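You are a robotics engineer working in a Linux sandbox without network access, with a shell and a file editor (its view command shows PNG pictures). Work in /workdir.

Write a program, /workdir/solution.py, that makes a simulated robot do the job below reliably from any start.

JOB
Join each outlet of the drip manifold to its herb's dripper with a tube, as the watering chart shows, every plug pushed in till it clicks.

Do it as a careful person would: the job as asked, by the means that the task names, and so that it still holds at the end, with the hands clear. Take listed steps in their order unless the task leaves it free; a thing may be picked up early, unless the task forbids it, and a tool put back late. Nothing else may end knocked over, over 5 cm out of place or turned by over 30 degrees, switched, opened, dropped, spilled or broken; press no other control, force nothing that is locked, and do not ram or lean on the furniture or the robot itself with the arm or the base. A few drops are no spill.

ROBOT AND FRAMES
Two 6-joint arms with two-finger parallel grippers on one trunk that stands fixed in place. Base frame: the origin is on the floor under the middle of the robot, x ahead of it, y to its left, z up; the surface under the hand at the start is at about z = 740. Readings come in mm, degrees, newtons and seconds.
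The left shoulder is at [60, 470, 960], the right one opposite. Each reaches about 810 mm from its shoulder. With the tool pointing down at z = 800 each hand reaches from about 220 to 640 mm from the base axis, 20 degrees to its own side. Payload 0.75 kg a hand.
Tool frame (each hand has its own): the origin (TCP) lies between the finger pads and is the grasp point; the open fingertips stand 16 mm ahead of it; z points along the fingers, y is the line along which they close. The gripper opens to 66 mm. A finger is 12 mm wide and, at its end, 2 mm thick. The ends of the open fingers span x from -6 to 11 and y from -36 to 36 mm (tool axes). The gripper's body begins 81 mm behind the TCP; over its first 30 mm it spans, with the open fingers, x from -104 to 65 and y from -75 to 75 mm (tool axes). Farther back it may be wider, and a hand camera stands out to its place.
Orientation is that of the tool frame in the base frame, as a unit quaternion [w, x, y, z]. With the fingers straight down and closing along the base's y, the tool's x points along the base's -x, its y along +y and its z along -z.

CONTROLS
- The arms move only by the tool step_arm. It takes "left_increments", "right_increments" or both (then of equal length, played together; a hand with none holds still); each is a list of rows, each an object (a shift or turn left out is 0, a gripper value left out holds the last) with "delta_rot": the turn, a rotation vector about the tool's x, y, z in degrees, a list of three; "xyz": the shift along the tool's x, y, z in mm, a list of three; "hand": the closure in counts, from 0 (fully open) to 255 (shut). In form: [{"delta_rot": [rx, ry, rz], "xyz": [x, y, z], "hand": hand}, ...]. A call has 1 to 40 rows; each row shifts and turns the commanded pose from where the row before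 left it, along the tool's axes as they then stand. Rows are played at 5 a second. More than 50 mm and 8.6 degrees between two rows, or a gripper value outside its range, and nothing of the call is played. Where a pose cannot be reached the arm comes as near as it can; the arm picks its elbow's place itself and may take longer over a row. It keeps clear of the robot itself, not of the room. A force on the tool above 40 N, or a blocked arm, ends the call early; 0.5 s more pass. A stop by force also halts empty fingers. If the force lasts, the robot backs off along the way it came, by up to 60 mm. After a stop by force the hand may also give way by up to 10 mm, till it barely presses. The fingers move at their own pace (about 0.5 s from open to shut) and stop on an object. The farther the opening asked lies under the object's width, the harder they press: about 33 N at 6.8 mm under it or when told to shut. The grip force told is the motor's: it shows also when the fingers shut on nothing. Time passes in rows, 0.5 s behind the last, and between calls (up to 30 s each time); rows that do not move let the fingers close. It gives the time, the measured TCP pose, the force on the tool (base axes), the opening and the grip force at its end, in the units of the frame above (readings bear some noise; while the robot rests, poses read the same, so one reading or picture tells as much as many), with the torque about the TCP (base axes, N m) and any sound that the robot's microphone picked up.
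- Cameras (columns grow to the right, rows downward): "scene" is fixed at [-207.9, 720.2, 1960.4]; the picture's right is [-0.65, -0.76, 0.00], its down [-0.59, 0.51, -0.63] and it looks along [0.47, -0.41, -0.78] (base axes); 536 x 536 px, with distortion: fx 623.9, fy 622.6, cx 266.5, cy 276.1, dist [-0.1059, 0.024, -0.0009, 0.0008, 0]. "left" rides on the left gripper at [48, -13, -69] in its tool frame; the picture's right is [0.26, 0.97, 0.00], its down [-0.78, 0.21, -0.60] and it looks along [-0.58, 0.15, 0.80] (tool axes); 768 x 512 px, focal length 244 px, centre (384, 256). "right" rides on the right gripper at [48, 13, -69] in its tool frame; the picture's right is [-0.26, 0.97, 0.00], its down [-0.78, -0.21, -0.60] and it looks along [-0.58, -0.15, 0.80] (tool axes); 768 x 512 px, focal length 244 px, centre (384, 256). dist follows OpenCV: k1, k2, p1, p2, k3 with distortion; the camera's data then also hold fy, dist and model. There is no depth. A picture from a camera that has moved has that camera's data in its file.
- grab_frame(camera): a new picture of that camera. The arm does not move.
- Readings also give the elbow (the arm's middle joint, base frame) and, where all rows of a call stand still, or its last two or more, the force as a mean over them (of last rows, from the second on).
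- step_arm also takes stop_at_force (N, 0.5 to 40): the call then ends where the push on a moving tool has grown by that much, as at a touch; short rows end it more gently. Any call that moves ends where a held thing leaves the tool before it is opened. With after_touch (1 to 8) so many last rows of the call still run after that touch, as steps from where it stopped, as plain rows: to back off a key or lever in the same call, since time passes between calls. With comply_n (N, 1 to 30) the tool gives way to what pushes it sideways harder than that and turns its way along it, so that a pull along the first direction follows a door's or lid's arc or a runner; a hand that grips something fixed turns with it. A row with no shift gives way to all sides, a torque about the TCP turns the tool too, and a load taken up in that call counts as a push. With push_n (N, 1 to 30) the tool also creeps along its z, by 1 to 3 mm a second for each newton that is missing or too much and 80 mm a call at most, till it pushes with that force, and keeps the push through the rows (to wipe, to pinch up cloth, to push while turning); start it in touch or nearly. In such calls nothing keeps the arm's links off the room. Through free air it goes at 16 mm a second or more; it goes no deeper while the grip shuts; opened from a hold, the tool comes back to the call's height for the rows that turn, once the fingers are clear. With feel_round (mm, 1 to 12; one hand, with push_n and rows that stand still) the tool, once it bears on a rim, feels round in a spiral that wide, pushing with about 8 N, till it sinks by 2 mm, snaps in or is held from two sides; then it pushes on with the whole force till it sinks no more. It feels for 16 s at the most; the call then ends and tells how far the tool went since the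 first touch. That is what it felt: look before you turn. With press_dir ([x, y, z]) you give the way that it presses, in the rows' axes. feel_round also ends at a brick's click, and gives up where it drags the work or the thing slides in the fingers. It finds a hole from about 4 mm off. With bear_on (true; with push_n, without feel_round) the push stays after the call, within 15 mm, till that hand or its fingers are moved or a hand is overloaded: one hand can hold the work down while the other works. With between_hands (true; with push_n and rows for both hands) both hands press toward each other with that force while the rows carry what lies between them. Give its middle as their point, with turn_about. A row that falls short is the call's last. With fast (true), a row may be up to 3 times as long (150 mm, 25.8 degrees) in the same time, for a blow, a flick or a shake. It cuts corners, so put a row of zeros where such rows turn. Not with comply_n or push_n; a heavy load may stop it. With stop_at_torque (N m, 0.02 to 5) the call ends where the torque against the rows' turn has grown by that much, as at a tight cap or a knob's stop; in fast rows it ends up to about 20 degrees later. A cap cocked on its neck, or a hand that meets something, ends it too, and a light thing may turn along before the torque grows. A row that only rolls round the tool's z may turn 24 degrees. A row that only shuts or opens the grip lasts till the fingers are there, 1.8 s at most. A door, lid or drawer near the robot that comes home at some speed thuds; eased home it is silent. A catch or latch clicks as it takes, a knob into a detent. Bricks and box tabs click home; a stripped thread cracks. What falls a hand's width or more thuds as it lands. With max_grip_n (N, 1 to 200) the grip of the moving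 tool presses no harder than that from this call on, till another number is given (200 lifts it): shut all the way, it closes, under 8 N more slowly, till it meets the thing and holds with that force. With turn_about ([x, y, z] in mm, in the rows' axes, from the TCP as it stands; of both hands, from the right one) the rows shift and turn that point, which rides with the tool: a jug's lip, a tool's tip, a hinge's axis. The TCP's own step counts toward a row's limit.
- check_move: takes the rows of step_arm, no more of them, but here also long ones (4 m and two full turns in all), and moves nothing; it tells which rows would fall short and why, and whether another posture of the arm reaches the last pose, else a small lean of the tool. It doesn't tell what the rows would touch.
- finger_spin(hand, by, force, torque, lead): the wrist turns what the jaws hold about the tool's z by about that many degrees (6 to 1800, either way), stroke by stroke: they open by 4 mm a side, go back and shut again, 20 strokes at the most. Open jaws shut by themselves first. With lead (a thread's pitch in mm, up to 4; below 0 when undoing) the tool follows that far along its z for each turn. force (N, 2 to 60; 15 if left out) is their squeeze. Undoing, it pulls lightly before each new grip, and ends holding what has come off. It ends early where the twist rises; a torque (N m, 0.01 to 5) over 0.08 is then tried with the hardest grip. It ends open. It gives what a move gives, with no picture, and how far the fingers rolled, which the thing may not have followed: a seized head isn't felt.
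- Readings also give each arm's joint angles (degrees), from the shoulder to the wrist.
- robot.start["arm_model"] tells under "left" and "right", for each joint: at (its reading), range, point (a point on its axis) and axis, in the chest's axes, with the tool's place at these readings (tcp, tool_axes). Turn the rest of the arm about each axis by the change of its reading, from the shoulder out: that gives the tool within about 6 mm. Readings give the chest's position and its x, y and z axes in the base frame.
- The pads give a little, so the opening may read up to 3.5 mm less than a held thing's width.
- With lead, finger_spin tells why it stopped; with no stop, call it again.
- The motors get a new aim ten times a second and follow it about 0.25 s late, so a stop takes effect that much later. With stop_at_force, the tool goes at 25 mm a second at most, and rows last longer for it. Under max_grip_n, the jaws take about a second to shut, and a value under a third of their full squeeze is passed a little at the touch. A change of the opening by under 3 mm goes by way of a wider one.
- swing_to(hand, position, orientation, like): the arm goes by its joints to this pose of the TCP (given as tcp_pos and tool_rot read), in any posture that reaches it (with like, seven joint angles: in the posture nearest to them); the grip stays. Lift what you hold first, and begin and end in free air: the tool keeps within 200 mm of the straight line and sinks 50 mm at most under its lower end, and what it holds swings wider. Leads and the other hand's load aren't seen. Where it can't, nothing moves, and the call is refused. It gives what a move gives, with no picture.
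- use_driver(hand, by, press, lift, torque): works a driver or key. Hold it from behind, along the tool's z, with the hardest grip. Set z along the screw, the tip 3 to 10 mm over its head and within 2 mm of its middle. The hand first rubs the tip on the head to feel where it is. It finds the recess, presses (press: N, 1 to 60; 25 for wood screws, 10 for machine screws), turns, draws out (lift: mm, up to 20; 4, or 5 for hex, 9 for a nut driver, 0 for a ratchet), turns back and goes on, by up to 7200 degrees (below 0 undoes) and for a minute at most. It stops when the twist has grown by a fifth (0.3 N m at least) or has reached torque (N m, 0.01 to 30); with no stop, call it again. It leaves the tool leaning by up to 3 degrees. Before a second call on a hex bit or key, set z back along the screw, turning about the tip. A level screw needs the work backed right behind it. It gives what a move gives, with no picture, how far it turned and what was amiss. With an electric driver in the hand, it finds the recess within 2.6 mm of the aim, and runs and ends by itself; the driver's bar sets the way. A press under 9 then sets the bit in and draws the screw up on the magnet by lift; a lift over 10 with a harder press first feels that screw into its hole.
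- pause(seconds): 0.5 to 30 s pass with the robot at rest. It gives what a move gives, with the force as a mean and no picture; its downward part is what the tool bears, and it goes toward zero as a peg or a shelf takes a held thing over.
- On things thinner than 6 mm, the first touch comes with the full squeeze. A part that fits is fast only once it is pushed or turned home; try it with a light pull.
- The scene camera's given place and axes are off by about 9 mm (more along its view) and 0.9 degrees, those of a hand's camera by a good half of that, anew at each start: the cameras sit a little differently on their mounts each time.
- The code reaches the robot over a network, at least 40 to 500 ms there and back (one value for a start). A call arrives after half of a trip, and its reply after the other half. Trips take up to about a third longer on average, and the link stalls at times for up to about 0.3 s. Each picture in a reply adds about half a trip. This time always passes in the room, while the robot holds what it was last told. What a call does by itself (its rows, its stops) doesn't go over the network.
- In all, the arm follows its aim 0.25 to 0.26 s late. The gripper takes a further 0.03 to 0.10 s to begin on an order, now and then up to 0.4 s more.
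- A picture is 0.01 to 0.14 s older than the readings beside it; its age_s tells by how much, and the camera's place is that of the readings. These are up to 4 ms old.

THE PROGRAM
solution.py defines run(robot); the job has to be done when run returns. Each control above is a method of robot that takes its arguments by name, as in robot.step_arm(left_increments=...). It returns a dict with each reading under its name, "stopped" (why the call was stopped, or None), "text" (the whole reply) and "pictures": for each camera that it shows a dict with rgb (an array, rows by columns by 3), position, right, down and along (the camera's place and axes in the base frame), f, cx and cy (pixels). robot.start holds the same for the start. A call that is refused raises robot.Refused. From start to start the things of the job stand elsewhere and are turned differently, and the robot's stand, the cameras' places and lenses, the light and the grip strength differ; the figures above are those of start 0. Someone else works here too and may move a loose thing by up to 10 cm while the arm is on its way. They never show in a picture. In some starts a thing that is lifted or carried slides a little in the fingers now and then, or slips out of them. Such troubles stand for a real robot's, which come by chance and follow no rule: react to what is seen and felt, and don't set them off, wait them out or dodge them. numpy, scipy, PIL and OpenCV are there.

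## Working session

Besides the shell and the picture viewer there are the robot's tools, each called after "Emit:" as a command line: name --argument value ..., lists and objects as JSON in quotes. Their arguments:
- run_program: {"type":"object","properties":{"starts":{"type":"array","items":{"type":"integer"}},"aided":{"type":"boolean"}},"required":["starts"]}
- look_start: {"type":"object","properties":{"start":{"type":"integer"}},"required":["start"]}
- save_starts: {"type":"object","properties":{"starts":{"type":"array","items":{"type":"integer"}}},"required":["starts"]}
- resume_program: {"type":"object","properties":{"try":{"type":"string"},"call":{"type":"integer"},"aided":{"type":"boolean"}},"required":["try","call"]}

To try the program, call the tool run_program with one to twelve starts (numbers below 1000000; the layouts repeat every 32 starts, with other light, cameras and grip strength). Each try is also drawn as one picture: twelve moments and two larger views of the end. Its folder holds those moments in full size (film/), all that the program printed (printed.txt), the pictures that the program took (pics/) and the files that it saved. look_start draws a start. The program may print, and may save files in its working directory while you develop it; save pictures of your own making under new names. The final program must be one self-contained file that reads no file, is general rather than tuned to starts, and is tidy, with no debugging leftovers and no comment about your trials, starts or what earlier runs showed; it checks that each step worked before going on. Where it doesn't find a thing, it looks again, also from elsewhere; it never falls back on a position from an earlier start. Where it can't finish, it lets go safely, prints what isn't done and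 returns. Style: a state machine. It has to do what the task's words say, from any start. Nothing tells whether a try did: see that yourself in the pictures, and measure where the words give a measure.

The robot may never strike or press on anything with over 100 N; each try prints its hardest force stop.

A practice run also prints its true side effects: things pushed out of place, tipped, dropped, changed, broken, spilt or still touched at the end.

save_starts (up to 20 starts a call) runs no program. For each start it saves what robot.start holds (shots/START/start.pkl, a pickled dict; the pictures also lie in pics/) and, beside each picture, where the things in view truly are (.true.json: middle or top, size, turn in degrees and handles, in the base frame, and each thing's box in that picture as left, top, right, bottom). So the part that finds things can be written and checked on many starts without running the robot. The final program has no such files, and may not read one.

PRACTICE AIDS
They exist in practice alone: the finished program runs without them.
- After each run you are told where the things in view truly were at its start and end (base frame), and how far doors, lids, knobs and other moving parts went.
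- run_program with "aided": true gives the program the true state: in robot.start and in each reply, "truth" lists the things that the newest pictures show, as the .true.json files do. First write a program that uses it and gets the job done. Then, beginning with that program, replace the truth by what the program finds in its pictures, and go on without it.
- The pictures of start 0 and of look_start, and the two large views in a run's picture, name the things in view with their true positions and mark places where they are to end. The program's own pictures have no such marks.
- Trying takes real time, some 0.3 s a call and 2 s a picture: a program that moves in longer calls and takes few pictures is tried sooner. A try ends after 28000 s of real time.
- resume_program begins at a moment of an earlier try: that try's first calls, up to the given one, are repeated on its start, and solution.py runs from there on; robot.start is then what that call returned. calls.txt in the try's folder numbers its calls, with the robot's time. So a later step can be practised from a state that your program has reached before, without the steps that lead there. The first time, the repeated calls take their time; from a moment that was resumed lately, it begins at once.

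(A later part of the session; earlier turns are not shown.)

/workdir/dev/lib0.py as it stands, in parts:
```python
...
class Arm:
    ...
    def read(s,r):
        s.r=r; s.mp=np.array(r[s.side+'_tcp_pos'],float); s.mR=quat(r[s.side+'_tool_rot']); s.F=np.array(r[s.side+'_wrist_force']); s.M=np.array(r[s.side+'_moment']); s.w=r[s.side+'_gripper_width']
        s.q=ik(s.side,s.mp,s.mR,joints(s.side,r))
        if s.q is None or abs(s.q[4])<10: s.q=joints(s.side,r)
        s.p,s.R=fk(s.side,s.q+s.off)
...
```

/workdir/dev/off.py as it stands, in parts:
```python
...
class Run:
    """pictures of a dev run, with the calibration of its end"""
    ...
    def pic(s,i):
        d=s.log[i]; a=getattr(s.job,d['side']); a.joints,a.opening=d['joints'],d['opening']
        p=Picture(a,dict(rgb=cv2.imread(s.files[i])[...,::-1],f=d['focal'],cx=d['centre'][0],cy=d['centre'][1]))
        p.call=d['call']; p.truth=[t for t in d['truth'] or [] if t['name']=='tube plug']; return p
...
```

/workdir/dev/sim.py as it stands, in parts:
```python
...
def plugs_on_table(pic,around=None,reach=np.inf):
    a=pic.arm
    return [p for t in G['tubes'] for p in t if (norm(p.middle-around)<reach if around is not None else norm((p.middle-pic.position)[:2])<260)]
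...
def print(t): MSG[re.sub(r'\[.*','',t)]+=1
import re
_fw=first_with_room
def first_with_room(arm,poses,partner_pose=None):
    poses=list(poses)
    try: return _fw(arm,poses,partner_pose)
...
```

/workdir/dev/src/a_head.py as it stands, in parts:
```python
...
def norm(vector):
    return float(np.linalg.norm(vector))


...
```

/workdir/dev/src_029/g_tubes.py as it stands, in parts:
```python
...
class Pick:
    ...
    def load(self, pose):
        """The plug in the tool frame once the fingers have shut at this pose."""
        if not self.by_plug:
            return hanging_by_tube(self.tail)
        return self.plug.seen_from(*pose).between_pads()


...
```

```bash
cd /workdir/dev; cat off.py m4.py t10.py t13.py takes.py; for s in 0 2 5 13 15 16 17 18 19 20 21 22; do echo "--- $s"; grep '^!!' ../runs/030_start$s/out.txt | cut -c4-90 | tr '\n' '|'; echo; done
```

```text
# offline harness
import pickle,glob,os,sys,time,numpy as np
np.set_printoptions(precision=2,suppress=True,linewidth=200)
for f in sorted(glob.glob('/workdir/dev/src/[a-y]_*.py')): exec(compile(open(f).read(),f,'exec'))
class Fake:
    def __init__(s,start): s.start=start
    def grab_frame(s,camera): return {'pictures':{camera:s.pic}}
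def survey(s,run='018'):
    rb=Fake(pickle.load(open(f'/workdir/shots/{s}/start.pkl','rb'))); A={k:Arm(rb,k) for k in('left','right')}; P=[]
    first={k:Picture(A[k],rb.start['pictures'][k]) for k in A}
    for d in pickle.load(open(f'/workdir/runs/{run}_start{s}/d.pkl','rb')):
        a=A[d['side']]; a.take_readings(d['reading']); rb.pic=d['pic']; p=a.look(); p.truth=d['truth']; P.append(p)
    calibrate_mount(A['left'],[first['left'],P[0],P[1]]); calibrate_mount(A['right'],[first['right'],P[6],P[7]])
    for k,ii in (('left',(0,1)),('right',(6,7))):
        calibrate_colours(A[k],[P[i] for i in ii])
        for i,p in enumerate(P):
            if p.arm is A[k] and i not in ii: p.rgb*=A[k].colour_gains
    for p in P: p.place()
    return A,P
def show(ims,n,sc=1,name='m'):
    ims=[np.clip(i,0,255).astype(np.uint8) for i in ims]; ims=[cv2.cvtColor(i,cv2.COLOR_GRAY2BGR) if i.ndim==2 else i[...,::-1] for i in ims]
    h=max(i.shape[0] for i in ims); w=max(i.shape[1] for i in ims); ims=[cv2.copyMakeBorder(np.ascontiguousarray(i),0,h-i.shape[0]+2,0,w-i.shape[1]+2,0) for i in ims]
    while len(ims)%n: ims.append(ims[0]*0)
    m=np.vstack([np.hstack(ims[i:i+n]) for i in range(0,len(ims),n)])
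    cv2.imwrite(f'/workdir/dev/{name}.png',cv2.resize(m,None,fx=sc,fy=sc,interpolation=cv2.INTER_AREA if sc<1 else cv2.INTER_CUBIC))
def calibrated(s,run='018',idx=(9,2,3,5,8,10,0,1,6,7)):
    A,P=survey(s,run); arms=list(A.values()); V=[P[i] for i in idx]
    O=outlet_row(); Dr=dripper_row()
    m=calibrate_joints(arms,O,Dr,V)
    for p in P: p.place()
    return A,P,O,Dr,m
def cached(s):
    f=f'/workdir/dev/cal{s}.pkl'
    if not os.path.exists(f):
        A,P,O,Dr,m=calibrated(s)
        pickle.dump(({k:(a.offsets,a.tool_shift) for k,a in A.items()},(O.middle,O.azimuth,Dr.middle,Dr.azimuth)),open(f,'wb'))
    A,P=survey(s); c,r=pickle.load(open(f,'rb'))
    for k in A: A[k].offsets,A[k].tool_shift=c[k]
    for p in P: p.place()
    O=outlet_row(); Dr=dripper_row(); O.middle,O.azimuth,Dr.middle,Dr.azimuth=r
    return A,P,O,Dr
GOOD=(0,2,3,4,5,6,7,10,11)
class Run:
    """pictures of a dev run, with the calibration of its end"""
    def __init__(s,name):
        s.dir=glob.glob(f'/workdir/runs/{name}')[0]; s.log,s.states=pickle.load(open(s.dir+'/log.pkl','rb'))
        s.files=[f for f in sorted(glob.glob(s.dir+'/pics/*.png'),key=lambda f:int(f.split('/')[-1].split('_')[0])) if '/000_' not in f]
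        s.files=s.files[len(s.files)-len(s.log):]
        s.job=Job(Fake(pickle.load(open('/workdir/shots/0/start.pkl','rb')))); s.at(10**6)
    def at(s,call):
        d=s.states[max(k for k in s.states if k<=call)][1]; j=s.job
        for k,v in d['job'].items():
            if isinstance(v,tuple) and v and isinstance(v[0],str): v=Plug(**v[1]) if v[0]=='Plug' else State[v[1]]
            if k in ('links','chart_stand','split','outlet','hanging','setbacks','repeats','checks','abandoned','failed_picks'): setattr(j,k,v)
        for a in (j.left,j.right): a.__dict__.update({k:Plug(**v[1]) if isinstance(v,tuple) and isinstance(v[0],str) else v for k,v in d['arms'][a.side].items()})
        for r,v in zip((j.outlets,j.drippers),d['rows']): r.middle,r.azimuth,r.taken=v
        return j
    def pic(s,i):
        d=s.log[i]; a=getattr(s.job,d['side']); a.joints,a.opening=d['joints'],d['opening']
        p=Picture(a,dict(rgb=cv2.imread(s.files[i])[...,::-1],f=d['focal'],cx=d['centre'][0],cy=d['centre'][1]))
        p.call=d['call']; p.truth=[t for t in d['truth'] or [] if t['name']=='tube plug']; return p
def draw(p,plug,sc=4,h=55):
    o=body_outline(plug,p); c=np.round(o.mean(0)).astype(int); c=np.clip(c,h,p.size-h)
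    im=cv2.resize(p.rgb[c[1]-h:c[1]+h,c[0]-h:c[0]+h],None,fx=sc,fy=sc,interpolation=cv2.INTER_CUBIC)
    for q in (o-c+h+.5)*sc-.5: cv2.circle(im,tuple(np.round(q).astype(int).tolist()),1,(0,255,255),-1)
    return im[::-1,::-1]
import cv2,sys,numpy as np,glob
# m4.py ncols scale run:ordinal ...
n=int(sys.argv[1]); sc=float(sys.argv[2]); ims=[]
for a in sys.argv[3:]:
    if ':' in a: run,a=a.split(':')
    d=glob.glob(f'/workdir/runs/{run.replace("_","_start")}')[0]
    fs=[f for f in sorted(glob.glob(f'{d}/pics/*.png'),key=lambda f:int(f.split('/')[-1].split('_')[0])) if '/000_' not in f]
    im=cv2.imread(fs[int(a)])[::-1,::-1]
    im=cv2.resize(im,None,fx=sc,fy=sc,interpolation=cv2.INTER_AREA if sc<1 else cv2.INTER_CUBIC)
    cv2.putText(im,f'{run}:{a}',(5,20),0,0.6,(0,255,255),2); ims.append(im)
while len(ims)%n: ims.append(ims[0]*0)
cv2.imwrite('/workdir/dev/m.png',np.vstack([np.hstack(ims[i:i+n]) for i in range(0,len(ims),n)]))
import re,sys
for a in sys.argv[1:]:
    run,pic=a.split(':'); T=open(f'/workdir/runs/{run.replace("_","_start")}/out.txt').read()
    for p in re.split(r'^== ',T,flags=re.M)[1:]:
        if f'PIC {pic} ' in p:
            print('#',a)
            for l in p.split('\n'):
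                l=re.sub(' +',' ',l); l=re.sub(r' exp .*','',l); l=re.sub(r' F=\[.*?\]','',l); l=re.sub(r'\.\d\b','',l).replace('plugs_in_air','see')
                if 't=' in l and '[' not in l: continue
                print(l[:130].replace('[ ','['),end=' |' if 'PIC' in l or 't=' in l else '\n')
import re,glob,sys,numpy as np
np.set_printoptions(precision=1,suppress=True)
G={}
for f in sorted(glob.glob(f'/workdir/runs/{sys.argv[1]}_start*/out.txt')):
    L=open(f).read().split('\n')
    for i,l in enumerate(L):
        if 'PUSH' in l and ' 15 ' in l[:20]:
            w=l.split(); v=[np.fromstring(x,sep=' ') for x in re.findall(r'\[(.*?)\]',l)]
            txt=re.sub(r'.*w=[\d.]+','',L[i-1]); txt=re.sub('the commanded pose.*|stopped in row \d+|\(.*? hand\)','',txt)
            if 'snap' in l: G.setdefault(w[1]+w[2],[]).append(np.r_[v[0],v[1],v[2],int(w[-3])]); G.setdefault('txt',[]).append(re.sub(r'-?[\d.]+','#',txt))
            else:
                nxt=next((x for x in L[i:] if 'plug_in_hand' in x),'')
                print(f.split('/')[-2][9:],L[i-1].split()[0],w[1],w[2],v[0],v[1],v[2][::2],w[-3],'->',re.sub(' +',' ',nxt.split('exp')[0][17:]),re.search(r'F=\[.*?\]',L[i-1])[0],txt[-150:] if len(sys.argv)>2 else '')
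import collections
for t,c in collections.Counter(G.pop('txt')).most_common(4): print(c,t)
for k,v in sorted(G.items()): print(k,len(v),'mean',np.mean(v,0),'\n    sd',np.std(v,0))
import re,glob,sys,numpy as np
for f in sorted(glob.glob(f'/workdir/runs/{sys.argv[1]}_start*/out.txt'),key=lambda f:int(f.split('start')[1].split('/')[0])):
    T=open(f).read(); parts=re.split(r'^== ',T,flags=re.M)[1:]; out=[]
    for i,p in enumerate(parts):
        if not p.startswith('TAKE'): continue
        call=int(p.split()[2]); n=(int(parts[i+1].split()[2]) if i+1<len(parts) else call)-call
        prev=parts[i-2].split()[0][:3]; pic=re.search(r'PIC (\d+) (\w)',p)
        m=re.findall(r'merged \[(.*?)\] \[(.*?)\]',p) or re.findall(r'plugs_in_air \[(.*?)\] \[(.*?)\]',p)
        err=re.search(r'!! TAKE: (.*)',p); w=re.search(r' w=([\d.]+)',parts[i-1])
        if m: a=np.fromstring(m[0][1],sep=' '); pos=np.fromstring(m[0][0],sep=' ').round().astype(int); d=f'{pos} {a[:2].astype(int)} lean {np.degrees(np.arccos(-a[2]/np.linalg.norm(a))):.0f}'
        else: d=''
        hand=re.findall(r'plug_in_hand \[(.*?)\] pitch (-?\d+) q=([\d.]+)',p)
        if len(sys.argv)>2 and not err: continue
        print(f.split('start')[1].split('/')[0],prev,'g'+('P' if w and float(w[1])>8 else 'T'),pic and pic[2]+pic[1],f'n={n}',re.sub(' +',' ',d),'->',err[1][:28] if err else (f'ok {hand[-1][1]}' if hand else 'tube'))
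--- 0
INSERT: the plug has not clicked|INSERT: the plug does not get to its outlet as it sits in the left hand|FETCH: the tube is not where it was|FETCH: the tube is not where it was|FETCH: the tube is not where it was|TAKE: the hanging plug is not seen|TAKE: the hanging plug is not seen|INSERT: the plug does not get to its dripper as it sits in the right hand|INSERT: the plug does not get to its dripper as it sits in the right hand|INSERT: the plug has not clicked|INSERT: the plug has not clicked|INSERT: the plug does not get to its dripper as it sits in the right hand|INSERT: the plug has not clicked|Not done: outlet 1 is not joined to its dripper.|Not done: outlet 2 is not joined to its dripper.|Not done: outlet 4 is not joined to its dripper.|Not done: outlet 5 is not joined to its dripper.|
--- 2
TAKE: the plug does not come between the fingers|TAKE: the hanging plug is not seen|INSERT: the plug has not clicked|INSERT: the plug does not get to its dripper as it sits in the right hand|INSERT: the plug has not clicked|INSERT: the plug does not get to its dripper as it sits in the right hand|
--- 5
INSERT: the plug has not clicked|INSERT: the plug does not get to its dripper as it sits in the left hand|TAKE: the hanging plug is not seen|TAKE: the left hand does not get at the hanging plug|
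--- 13
SURVEY: a word of the chart is hidden|TAKE: the plug sits badly between the fingers|TAKE: two tubes hang from the hand|INSERT: the plug has not clicked|TAKE: the plug does not come between the fingers|SWAP: a move was stopped: stopped in row 19 (right hand): the held thing left the tool;|TAKE: the hanging plug is not seen|TAKE: the hanging plug is not seen|
--- 15
TAKE: the hanging plug is not seen|TAKE: the hanging plug is not seen|INSERT: the plug has not clicked|TAKE: the plug sits badly between the fingers|TAKE: two tubes hang from the hand|TAKE: the plug does not come between the fingers|TAKE: the hanging plug is not seen|INSERT: the plug has not clicked|INSERT: the plug has not clicked|TAKE: the hanging plug is not seen|TAKE: the hanging plug is not seen|TAKE: the hanging plug is not seen|TAKE: the hanging plug is not seen|TAKE: a move was stopped: stopped in row 4 (left hand): the held thing left the tool; t|FETCH: no tube is found that can be gripped|FETCH: no tube is found that can be gripped|Not done: outlet 2 is not joined to its dripper.|
--- 16

--- 17
INSERT: the plug has not clicked|INSERT: the plug has not clicked|INSERT: the plug does not get to its outlet as it sits in the left hand|INSERT: the plug does not get to its dripper as it sits in the left hand|INSERT: the plug does not get to its dripper as it sits in the left hand|TAKE: the plug does not come between the fingers|
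--- 18

--- 19
TAKE: the plug does not come between the fingers|TAKE: the hanging plug is not seen|TAKE: the hanging plug is not seen|TAKE: the hanging plug is not seen|INSERT: the plug has not clicked|INSERT: the plug does not get to its outlet as it sits in the left hand|TAKE: the hanging plug is not seen|INSERT: the plug has not clicked|INSERT: the plug does not get to its outlet as it sits in the left hand|
--- 20
INSERT: the plug has not clicked|INSERT: the plug does not get to its dripper as it sits in the right hand|TAKE: no hanging plug is found|TAKE: the hanging plug does not come to rest|TAKE: the hanging plug does not come to rest|TAKE: the hanging plug is not seen|TAKE: the plug does not come between the fingers|TAKE: the hanging plug is not seen|TAKE: the hanging plug is not seen|TAKE: the hanging plug is not seen|TAKE: the hanging plug is not seen|TAKE: two tubes hang from the hand|INSERT: the plug does not get to its dripper as it sits in the left hand|TAKE: the hanging plug is not seen|
--- 21

--- 22
TAKE: two tubes hang from the hand|INSERT: the plug has not clicked|FETCH: the right arm does not reach [ 626. -301.  754.]|TAKE: the hanging plug is not seen|TAKE: the plug sits badly between the fingers|TAKE: the fingers have not shut on the plug|FETCH: the right arm does not reach [ 647. -268.  755.]|FETCH: the fingers have not shut on one tube|
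```

```bash
cd /workdir/dev; awk '/== FETCH call 1[2-6]/,/== PRESENT/' ../runs/030_start0/out.txt | cut -c1-260 | head -70
```

```text
== FETCH call 124 outlet 2 real 479
125 t=216 l1 [344 -19 872] F=[ 1 -7 -2] w=65.9
126 t=219 l14 [372 433 994] F=[ 4 -1  0] w=65.9
127 PIC 36 left
    plugs_on_table [483.4 309.  746.9] [-88  47   0] q=0.92; [543.3 502.7 746.8] [-91 -42   1] q=0.75
    best_pick [543.3 502.7 746.8] [-91 -42   1] q=0.75 -> [546.9 504.3 746.8] tail 4.0 open 30.0 cost 1.6 z [-31. -14. -94.]
128 t=221 l1 [371 432 995] F=[ 4 -2  1] w=65.9
129 t=222 l3 [483 425 995] F=[-4 -1  0] w=65.9
130 PIC 37 left
    plugs_on_table [483.3 309.7 747. ] [-88  47   0] q=0.94; [541.7 502.3 746.8] [-92 -40   0] q=0.83; [524.5 536.2 746.7] [-91 -41   0] q=0.81; [465.6 276.2 746.9] [-87  48   0] q=0.86; [444.7 111.5 747. ] [-70 -72   0] q=0.47
    best_pick [524.5 536.2 746.7] [-91 -41   0] q=0.81 -> [528.2 537.9 746.7] tail 4.0 open 30.0 cost 1.1 z [-38. -17. -91.]
131 t=226 l10 [563 560 834] F=[-4  0  0] w=65.9
132 PIC 38 left
    plugs_on_table [507.8 534.2 746.2] [-92 -38  -1] q=0.72; [524.  502.3 744.2] [-93 -37  -1] q=0.78
    best_pick [507.8 534.2 746.2] [-92 -38  -1] q=0.72 -> [511.4 535.8 746.2] tail 4.0 open 30.0 cost 2.3 z [-39. -16. -91.]
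133 t=228 l5 [521 550 784] F=[ 8  2 -3] w=65.9
134 PIC 39 left
    plugs_on_table 
    best_pick none
!! FETCH: the tube is not where it was
== RECOVER call 134 outlet 2 real 494
135 t=230
136 t=231 l1 [519 549 783] F=[ 0  1 -2] w=65.9
137 t=235 l15 [ 335  362 1032] F=[ 3 -1  2] w=65.9
138 t=236 r1 [ 332 -245 1032] F=[1 0 1] w=36.3
== FETCH call 138 outlet 2 real 499
139 t=237 l1 [ 334  362 1031] F=[3 0 2] w=65.9
140 t=238 l3 [ 341  463 1015] F=[-3  0 -2] w=65.9
141 PIC 40 left
    plugs_on_table [546.8 502.8 746.8] [-90 -44   1] q=0.56; [528.8 537.2 746.8] [-88 -48   1] q=0.53
    best_pick [546.8 502.8 746.8] [-90 -44   1] q=0.56 -> [550.4 504.6 746.8] tail 4.0 open 30.0 cost 2.4 z [-31. -15. -94.]
142 t=240 l1 [ 342  463 1015] F=[-3  0 -2] w=65.9
143 t=241 l3 [ 454  461 1018] F=[-3  0 -1] w=65.9
144 PIC 41 left
    plugs_on_table [483.8 309.4 746.8] [-88  48   0] q=0.89; [524.3 536.2 746.7] [-91 -42   0] q=0.75; [466.1 276.  746.8] [-88  48   0] q=0.83; [542.7 502.6 746.7] [-90 -43   0] q=0.78
    best_pick [524.3 536.2 746.7] [-91 -42   0] q=0.75 -> [527.9 537.9 746.7] tail 4.0 open 30.0 cost 1.3 z [-38. -18. -91.]
145 t=244 l10 [563 561 836] F=[-4  0  1] w=65.9
146 PIC 42 left
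    plugs_on_table [507.1 534.1 745.8] [-92 -38  -1] q=0.56; [522.8 502.5 742.9] [-91 -41  -1] q=0.69
    best_pick [507.1 534.1 745.8] [-92 -38  -1] q=0.56 -> [510.8 535.6 745.8] tail 4.0 open 30.0 cost 3.1 z [-39. -16. -91.]
147 t=247 l5 [521 549 783] F=[ 7  1 -2] w=65.9
148 PIC 43 left
    plugs_on_table 
    best_pick none
!! FETCH: the tube is not where it was
== RECOVER call 148 outlet 2 real 513
149 t=249
150 t=250 l1 [520 548 783] F=[ 2  1 -2] w=65.9
151 t=254 l15 [ 333  362 1031] F=[ 3 -1  1] w=65.9
152 t=255 r1 [ 332 -244 1032] F=[ 0  0 -1] w=36.3
== FETCH call 152 outlet 2 real 518
153 t=256 l1 [ 332  362 1030] F=[4 0 2] w=65.9
154 t=257 l3 [ 400  395 1020] F=[-5  1 -3] w=65.9
155 PIC 44 left
    plugs_on_table [484.8 307.9 746.8] [-87  49   0] q=0.81; [524.6 535.9 746.9] [-91 -42   0] q=0.81; [466.4 274.8 746.8] [-89  47   0] q=0.83; [454.5 116.3 746.9] [64 77  0] q=0.47
    best_pick [524.6 535.9 746.9] [-91 -42   0] q=0.81 -> [528.2 537.6 746.9] tail 4.0 open 30.0 cost 1.1 z [-38. -18. -91.]
156 t=258 l1 [ 401  395 1020] F=[-4  0 -2] w=65.9
157 t=260 l3 [ 509  393 1022] F=[-5  0 -2] w=65.9
158 PIC 45 left
    plugs_on_table [483.6 309.9 746.9] [-88  48   0] q=0.92; [543.8 503.3 746.7] [-92 -40   0] q=0.72; [523.2 535.7 747. ] [-89 -45   0] q=0.92; [465.9 276.4 747. ] [-88  48   0] q=0.24
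    best_pick [523.2 535.7 747. ] [-89 -45   0] q=0.92 -> [526.8 537.5 747. ] tail 4.0 open 30.0 cost 0.7 z [-38. -19. -91.]
159 t=263 l9 [563 562 830] F=[ 2  0 -1] w=65.9
160 PIC 46 left
    plugs_on_table [507.2 533.7 745.9] [-93 -38  -1] q=0.72; [523.6 502.3 744.7] [-93 -37  -1] q=0.67
    best_pick [507.2 533.7 745.9] [-93 -38  -1] q=0.72 -> [510.9 535.2 745.9] tail 4.0 open 30.0 cost 2.4 z [-39. -16. -91.]
161 t=266 l5 [522 548 787] F=[ 8  1 -2] w=65.9
162 PIC 47 left
    plugs_on_table 
    best_pick none
!! FETCH: the tube is not where it was
```

```bash
cd /workdir/dev; python m4.py 2 0.8 030_0:37 38 39 47; python - <<'E'
exec(open('off.py').read())
R=Run('030_start0')
for i in (37,38,39):
    print(i,[(np.round(t['centre']),t['tilt']) for t in R.log[i]['truth'] if t['name']=='tube plug' and t['centre'][1]>450])
print(R.job.left.offsets,R.job.left.tool_shift, R.job.left.mount[0], R.log[38]['joints'], R.log[37]['joints'])
E
```

```text
37 [(array([512., 543., 747.]), 90), (array([530., 510., 747.]), 90)]
38 [(array([512., 543., 747.]), 90), (array([530., 510., 747.]), 90)]
39 [(array([512., 543., 747.]), 90), (array([530., 510., 747.]), 90)]
[-0.07 -0.27  0.2  -2.12 -2.37 -6.02] [ 0.37 -0.23 -0.26] [ 44.37 -10.96 -72.  ] [ 11.74  71.86  15.98  -4.72 119.36  -7.97] [-6.02  9.05 91.35  0.04 72.58 15.46]
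```

View /workdir/dev/m.png

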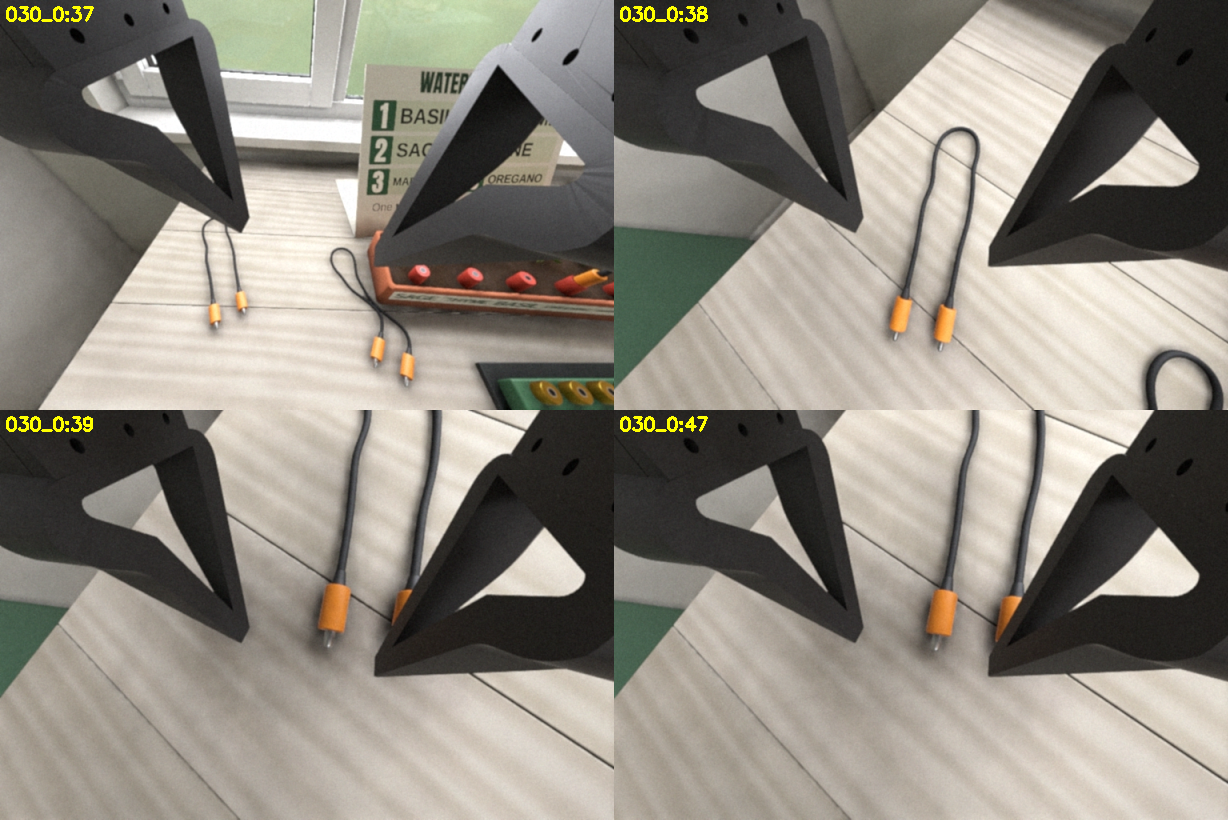

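```bash
cd /workdir/dev; python - <<'E'
exec(open('off.py').read())
R=Run('030_start0')
for i in (37,38,39,42,43):
    p=R.pic(i)
    print(i,p.joints,p.tool_position,[q.middle for q in plugs_on_table(p,np.array([510,540,747.]),45)])
E
grep -h "calibrate_joints" ../runs/030_start*/out.txt | cut -c20-140
```

```text
37 [-6.02  9.05 91.35  0.04 72.58 15.46] [489.42 417.13 996.67] [array([541.74, 502.26, 746.8 ]), array([524.51, 536.2 , 746.66])]
38 [ 11.74  71.86  15.98  -4.72 119.36  -7.97] [573.02 553.99 829.6 ] [array([507.75, 534.24, 746.24]), array([523.96, 502.35, 744.17])]
39 [10.9  55.63 58.21 -2.39 93.57 -4.72] [525.8  542.79 780.  ] [array([543.3 , 540.62, 759.92])]
42 [ 11.8   71.61  17.29  -4.31 118.98  -8.23] [570.62 555.28 826.29] [array([507.06, 534.1 , 745.8 ]), array([522.84, 502.5 , 742.9 ])]
43 [10.92 56.04 57.63 -2.85 93.95 -5.05] [526.64 541.48 779.24] [array([539.89, 540.13, 757.13])]
s [-0.1 -0.3  0.2 -2.1 -2.4 -6. ] [-0.2  0.   0.2 -1.9  0.6  0.5] [440.1  61.8] -90 [550.3  69.7] -93
s [ 0.4 -0.1  0.  -0.3  0.3 -1.2] [-1.1 -0.1 -0.   3.2 -0.5  0.9] [443.8  59. ] -82 [533.5  64.6] -88
s [ 0.4 -0.2  0.1 -0.3  0.3 -1.2] [-1.  -0.2  0.   3.2 -0.5  0.9] [443.4  60.1] -82 [533.1  65.6] -88
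s [-0.2  0.   0.1  1.1  1.3  3.5] [ 1.2  0.2  0.  -3.3  0.6  1.2] [405.6  88.1] -97 [513.2 101.5] -91
s [ 0.2  0.1 -0.2  0.5  1.1  0.1] [ 0.6  0.2 -0.1 -1.  -0.3 -2.9] [418.   52.3] -96 [514.2  57.7] -92
s [-0.4  0.  -0.1  0.9 -1.4 -5.1] [ 0.5 -0.2  0.1 -1.2 -0.9 -2.9] [498.6 142.1] -88 [598.4 135.1] -85
s [ 0.5 -0.  -0.1  0.1  1.   2.2] [ 1.4 -0.2  0.2 -2.4 -2.4 -0.6] [411.8  74.4] -83 [535.9  85.9] -84
s [-0.1  0.1 -0.3  1.6 -0.   0.1] [ 0.5  0.1 -0.5 -0.6 -0.3 -1.2] [399.1  95.3] -88 [509.5  89.1] -90
s [ 1.5 -0.2 -0.2 -2.5  2.6  6. ] [ 1.5  0.3 -0.2 -3.7 -0.2  1.1] [420.4  97. ] -91 [525.7  82.9] -90
s [ 1.1 -0.1  0.1 -1.8  0.   3.9] [ 0.7  0.  -0.1 -1.3 -0.6  2.3] [443.3  78.7] -87 [550.6  82.1] -90
s [-1.9  0.1  0.   4.1 -0.7  0.5] [ 0.2  0.2 -0.  -1.8  1.7  0.1] [437.3 108.2] -82 [533.7 100.5] -89
s [ 1.2 -0.3  0.6  1.   2.7 -0.4] [ 1.6 -0.   0.  -0.3 -3.6  2.3] [447.5  85.4] -88 [563.7  71.9] -93
s [-0.5  0.1  0.1  3.4  2.3  1. ] [-1.8 -0.1  0.   5.3  1.5  0.1] [433.5 156.9] -89 [512.3 125.9] -92
```

```bash
cd /workdir/dev; cat > t16.py <<'E'
import re,glob,sys,pickle,numpy as np
exec(open('off.py').read())
np.set_printoptions(precision=0,suppress=True,linewidth=200)
rows=[]
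for f in sorted(glob.glob(f'/workdir/runs/{sys.argv[1]}_start*/out.txt')):
    log,_=pickle.load(open(f.replace('out.txt','log.pkl'),'rb'))
    T=open(f).read()
    for part in re.split(r'^== ',T,flags=re.M)[1:]:
        if not part.startswith('FETCH'): continue
        out=[]
        for m in re.finditer(r'PIC (\d+) (\w+).*\n\s+plugs_on_table.*\n\s+best_pick \[(.*?)\]',part):
            d=log[int(m[1])]; p=np.fromstring(m[3],sep=' ')
            tr=[np.array(t['centre']) for t in d['truth'] if t['name']=='tube plug']
            if not tr: continue
            t=min(tr,key=lambda t:np.linalg.norm(t-p)); out.append((int(m[1]),p-t,d['joints'],t))
        if len(out)>=2:
            ch=np.linalg.norm((out[-1][1]-out[-2][1])[:2]); rows.append((ch,f.split('/')[-2],out))
rows.sort(key=lambda r:-r[0])
print(len(rows),np.round(np.percentile([r[0] for r in rows],[50,75,90,95]),1).tolist())
for ch,n,out in rows[:22]: print(n[9:],out[-1][0],round(ch),out[-1][3][:2],out[-2][1],out[-1][1],out[-2][2],out[-1][2])
E
python t16.py 030
```

```text
83 [0.6, 1.2, 2.4, 9.1]
22 142 29 [ 586. -257.] [ -1.   9. -11.] [ -1. -20.   7.] [14. 63. 26.  1. 94. 43.] [14. 57. 50.  0. 77. 43.]
0 42 17 [512. 543.] [12. -7. -0.] [-5. -9. -1.] [-1.  3. 95. -0. 75. 21.] [ 12.  72.  17.  -4. 119.  -8.]
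0 38 17 [512. 543.] [12. -7. -0.] [-4. -9. -1.] [-6.  9. 91.  0. 73. 15.] [ 12.  72.  16.  -5. 119.  -8.]
0 46 16 [512. 543.] [11. -7.  0.] [-5. -9. -1.] [-10.  14.  79.   1.  80.  11.] [ 12.  72.  16.  -5. 119.  -9.]
2 62 10 [542. 401.] [3. 1. 2.] [-6.  3. -1.] [ -9.  65.  29.   3. 106.  -5.] [-10.  55.  56.   2.  81.  -5.]
22 88 5 [ 571. -292.] [ 5. 11. -7.] [10. 13. -2.] [15. 62. 28.  1. 93. 39.] [15. 63. 38.  0. 82. 40.]
16 45 3 [354. 418.] [-1.  1. -0.] [-4.  3. -0.] [ -8.  -7. 110.  -2.  74.   7.] [  1.   5. 128.  -1.  45. -77.]
5 79 2 [ 416. -202.] [-2.  5. -2.] [-3.  3. -3.] [36. 36. 78. -5. 65. 30.] [36. 42. 79. -5. 57. 30.]
5 45 2 [408. 494.] [-6.  5. -0.] [-8.  6. -4.] [ 8. 35. 87. -7. 81. -8.] [ 8. 37. 95. -7. 71. -7.]
5 109 2 [420. -56.] [-2.  8. -2.] [-1.  6. -3.] [ 55.  35.  82. -14.  48.  27.] [ 54.  43.  79. -15.  43.  29.]
22 31 2 [519. 501.] [-8. 12.  0.] [-10.  12.  -1.] [  4.  62.  37.  -2. 105.   0.] [ 4. 56. 56. -1. 90.  1.]
5 15 2 [298. 509.] [-7.  5. -0.] [-9.  5. -4.] [  9.  18. 115.  -3.  69.   2.] [  9.  23. 122.  -1.  57.   1.]
0 51 2 [512. 543.] [12. -6.  1.] [10. -6. -1.] [  7.  62.  31.  -4. 108. -10.] [  7.  58.  51.  -4.  92. -10.]
20 45 2 [435. 558.] [1. 2. 0.] [ 0.  3. -1.] [ 6. 41. 75.  9. 88. 13.] [ 7. 42. 84. 11. 77. 13.]
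19 67 1 [497. 449.] [2. 3. 0.] [ 2.  4. -3.] [ -6.  55.  47.   2. 103.   9.] [-5. 54. 62.  3. 90.  9.]
19 30 1 [381. 507.] [ 2.  2. -0.] [ 1.  3. -3.] [-2. 30. 96.  8. 79. 18.] [ -1.  33. 103.   9.  68.  18.]
16 15 1 [335. 529.] [-2.  2.  0.] [-3.  2. -1.] [ 12.  25. 103.  -1.  75.   1.] [ 12.  29. 111.   0.  64.   2.]
21 15 1 [338. 473.] [ 3. -1.  0.] [ 2. -0. -2.] [  7.  24. 105.  -9.  76.  -9.] [  7.  28. 112. -10.  65.  -8.]
15 173 1 [ 390. -247.] [-4.  1. -5.] [-2.  1. -4.] [30. 27. 94.  4. 59. -9.] [30. 33. 96.  3. 49. -9.]
19 15 1 [358. 376.] [ 3.  3. -0.] [ 2.  4. -3.] [-13.  30.  95.  -7.  80. -10.] [-12.  32. 103.  -8.  69. -10.]
20 30 1 [399. 412.] [2. 2. 0.] [ 1.  2. -2.] [ -3.  33.  89.  -8.  81. -23.] [ -4.  36.  97.  -8.  70. -22.]
20 15 1 [305. 398.] [ 2. -0. -0.] [ 1.  1. -2.] [-16.  22. 110.   0.  73.  -6.] [-16.  26. 116.  -0.  62.  -7.]
```

```bash
cd /workdir/dev; grep -n -E '^==|^!!|heard|PUSH' ../runs/030_start15/out.txt | cut -d: -f2- | sed -E 's/ real [0-9]+//; s/ outlet / o/; s/call //; s/ +/ /g; s/ F=\[[^]]*\]//' | cut -c1-110 | tr '\n' '|' | cut -c1-6000
```

```text
== SURVEY 0 oNone|== CHOOSE 27 oNone|== FETCH 27 o5|== PRESENT 43 o5|== TAKE 44 o5|== CARRY 60 o5|== INSERT 61 o5|69 t=110 r8 [527 55 844] w=12.6 the right tool went since the first touch: [-1.7, -2.1, -9.8] heard: snap stop| PUSH r d 15 snap before [ 0.8 -0.5 -1.5] after [ 1. -0.1 -11. ] [ 6.2 -0.1 6.2] 55 az 64|== CARRY 72 o5|== INSERT 74 o5|82 t=135 l8 [383 6 810] w=12.6 the left tool went since the first touch: [-3.1, 2.6, -8.9] heard: snap stopped| PUSH l o 15 snap before [ 0. -1.4 0.3] after [-1.9 -0.7 -8.7] [ 8.6 0. 14. ] 71 az -8|== CHOOSE 85 o5|== FETCH 85 o2|== PRESENT 102 o2|== TAKE 103 o2|== SWAP 119 o2|== PRESENT 122 o2|== TAKE 123 o2|!! TAKE: the hanging plug is not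 seen|== RECOVER 141 o2|== PRESENT 144 o2|== TAKE 145 o2|!! TAKE: the hanging plug is not seen|== RECOVER 167 o2|== PRESENT 170 o2|== TAKE 171 o2|== CARRY 187 o2|== INSERT 188 o2|196 t=299 r8 [521 -25 843] w=12.6 the right tool went since the first touch: [0.4, 0.6, -6.0] heard: snap stop| PUSH r d 15 snap before [-0.3 0.1 -2.7] after [ 1.2 -0.2 -10.7] [ 2.3 -0.1 13.2] 57 az 59|== CARRY 199 o2|== INSERT 201 o2| PUSH l o 15 ---- before [ 1.3 -2. -0.4] after [ 11.3 0.7 -11.2] [7. 0.1 4.7] 66 az -7|!! INSERT: the plug has not clicked|== RECOVER 210 o2|== CARRY 212 o2|== INSERT 213 o2|221 t=346 l8 [404 107 803] w=12.6 the left tool went since the first touch: [0.3, 0.2, -6.5] heard: snap stopp| PUSH l o 15 snap before [ 1.2 0.1 -1.9] after [ 1.7 0. -9. ] [3.4 0.3 6.7] 67 az -6|== CHOOSE 224 o2|== FETCH 224 o4|== PRESENT 243 o4|== TAKE 244 o4|!! TAKE: the plug sits badly between the fingers|== RECOVER 261 o4|== PRESENT 264 o4|== TAKE 265 o4|== SWAP 283 o4|== PRESENT 286 o4|== TAKE 287 o4|!! TAKE: two tubes hang from the hand|== LET_GO 290 o4|== FETCH 297 o4|== PRESENT 326 o4|== TAKE 327 o4|!! TAKE: the plug does not come between the fingers|== RECOVER 346 o4|== PRESENT 349 o4|== TAKE 350 o4|!! TAKE: the hanging plug is not seen|== RECOVER 372 o4|375 t=564 l17 [ 340 342 1035] w=44.0 heard: pop|== PRESENT 375 o4|== TAKE 376 o4|== CARRY 392 o4|== INSERT 393 o4|401 t=604 r8 [519 -99 848] w=12.6 the right tool went since the first touch: [0.8, 0.8, -6.1] heard: snap stop| PUSH r d 15 snap before [-0. 0.5 -3. ] after [ 2.2 0.2 -10.7] [ 7.8 -0.1 15.6] 63 az 59|== CARRY 404 o4|== INSERT 406 o4| PUSH l o 15 ---- before [ 0.9 -2.4 -0.3] after [ 9.2 -0.8 -8.7] [5.8 0.1 5.8] 69 az -7|!! INSERT: the plug has not clicked|== RECOVER 415 o4|== CARRY 417 o4|== INSERT 418 o4| PUSH l o 15 ----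 before [ 1.5 -0.9 -0.6] after [ 7.7 -0.4 -8.4] [5.2 0. 5.4] 66 az -7|!! INSERT: the plug has not clicked|== RECOVER 427 o4|== CARRY 429 o4|== INSERT 430 o4|438 t=674 l8 [397 36 805] w=12.6 the left tool went since the first touch: [-1.3, 3.0, -9.3] heard: snap stopp| PUSH l o 15 snap before [ 2.6 -2.3 -0.2] after [ 1.6 0.3 -9.2] [3.2 0.2 5.3] 45 az -7|== CHOOSE 441 o4|== FETCH 441 o0|== PRESENT 455 o0|== TAKE 456 o0|!! TAKE: the hanging plug is not seen|== RECOVER 469 o0|== PRESENT 472 o0|== TAKE 473 o0|!! TAKE: the hanging plug is not seen|== RECOVER 491 o0|== PRESENT 494 o0|== TAKE 495 o0|!! TAKE: the hanging plug is not seen|== RECOVER 515 o0|== PRESENT 518 o0|== TAKE 519 o0|!! TAKE: the hanging plug is not seen|== RECOVER 541 o0|== LET_GO 544 o0|== FETCH 550 o0|== PRESENT 566 o0|== TAKE 567 o0|== CARRY 583 o0|== INSERT 584 o0|592 t=898 l8 [519 141 838] w=11.9 the left tool went since the first touch: [-0.2, -0.9, -6.8] heard: snap sto| PUSH l d 15 snap before [ 0.4 -0.7 -1.5] after [ 3.2 -0.7 -9.2] [6.4 0.3 4.2] 55 az -61|== PRESENT 595 o0|== TAKE 596 o0|!! TAKE: a move was stopped: stopped in row 4 (left hand): the held thing left the tool; the commanded pose is|== RECOVER 612 o0|== FETCH 617 o0|== PRESENT 641 o0|== TAKE 642 o0|== CARRY 656 o0|== INSERT 657 o0|665 t=1019 l8 [410 175 806] w=12.6 the left tool went since the first touch: [-0.1, -0.2, -7.8] heard: snap st| PUSH l o 15 snap before [-0.3 0.4 -2. ] after [ 0.7 -0.3 -9.6] [6.6 0.3 8.2] 66 az -6|== CHOOSE 668 o0|== FETCH 668 o3|== PRESENT 682 o3|== TAKE 683 o3|== CARRY 699 o3|== INSERT 700 o3|714 t=1097 l8 [521 211 836] w=10.7 the left tool went since the first touch: [1.2, -2.7, -7.4] heard: snap sto| PUSH l d 15 snap before [ 0.6 -0.8 -1.6] after [ 5.5 -0.7 -10.4] [5.2 0.2 3.9] 59 az -62|== PRESENT 717 o3|==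 TAKE 718 o3|== CARRY 734 o3|== INSERT 735 o3|743 t=1150 l8 [398 72 806] w=12.6 the left tool went since the first touch: [-1.7, 0.8, -8.6] heard: snap stop| PUSH l o 15 snap before [ 0.8 -1.8 -0.1] after [ 0. -1.2 -8.4] [6.6 0.1 7.5] 72 az -6|== CHOOSE 746 o3|== FETCH 746 o1|!! FETCH: no tube is found that can be gripped|== RECOVER 772 o1|== FETCH 776 o1|!! FETCH: no tube is found that can be gripped|!! Not done: o2 is not joined to its dripper.|
```

View /workdir/runs/030_start15/film.png

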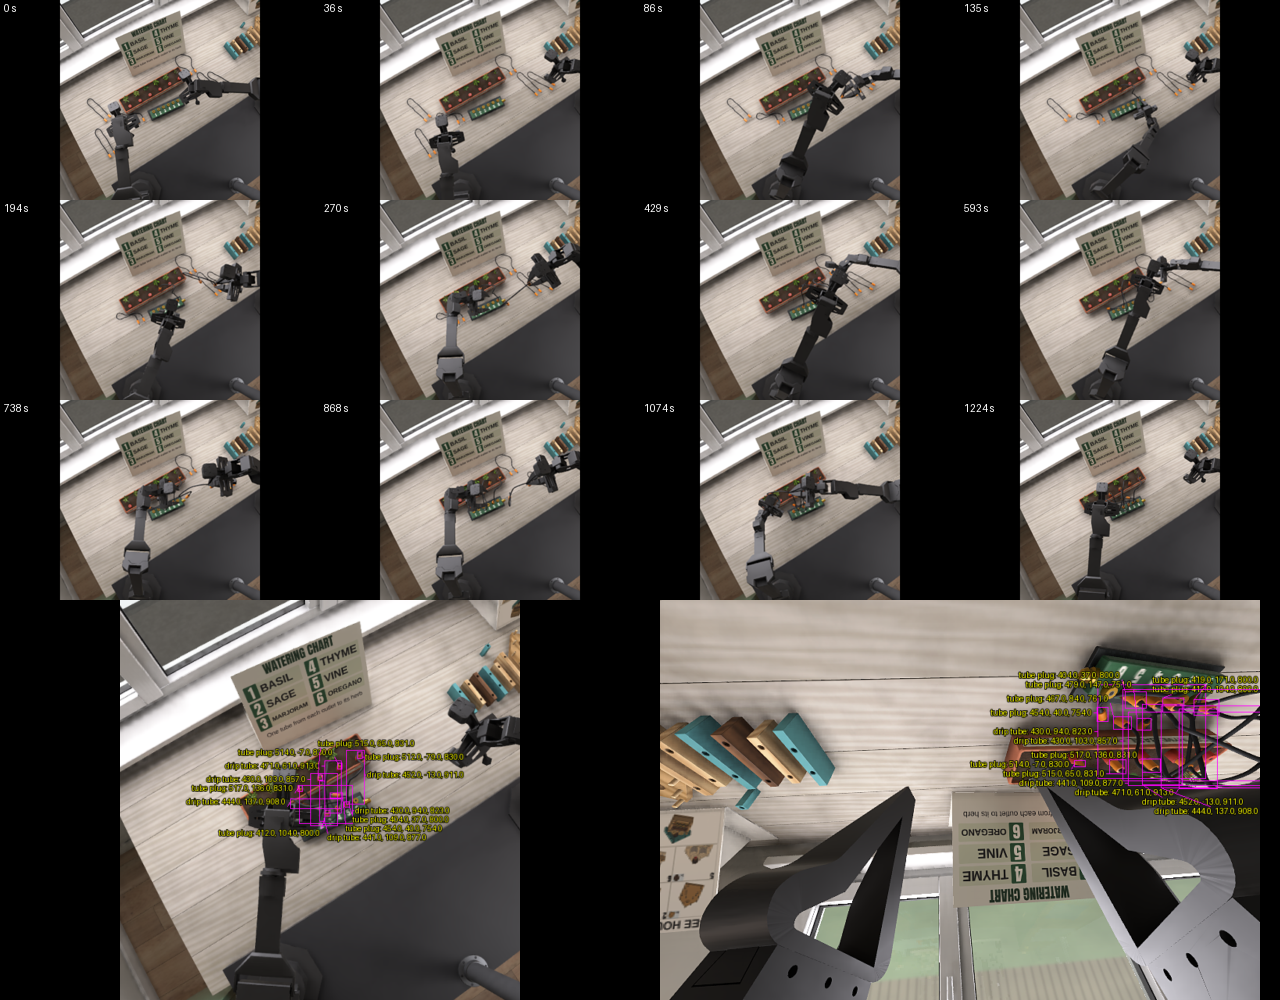

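```bash
cd /workdir/dev; python - <<'E'
import pickle,numpy as np
log,_=pickle.load(open('/workdir/runs/030_start15/log.pkl','rb'))
prev=None
for i,d in enumerate(log):
    c=[tuple(int(x) for x in t['centre']) for t in d['truth'] or [] if t['name']=='tube plug' and 420<t['centre'][0]<500 and -80<t['centre'][1]<300 and t['centre'][2]<795]
    c=sorted(c)
    if c and (prev is None or len(c)!=len(prev) or np.abs(np.array(c)-np.array(prev)).max()>6): print(i,d['call'],c); prev=c
E
python m4.py 3 0.55 030_15:68 69 70 91 92 93 119 120 121
```

```text
120 379 [(459, 209, 753)]
124 386 [(459, 187, 753)]
135 445 [(460, 179, 753)]
189 620 [(448, 38, 755), (480, 178, 752)]
195 645 [(448, 38, 755), (477, 169, 752)]
200 658 [(448, 38, 755), (458, 142, 756)]
222 750 [(454, 40, 754), (467, 84, 761), (479, 147, 751)]
```

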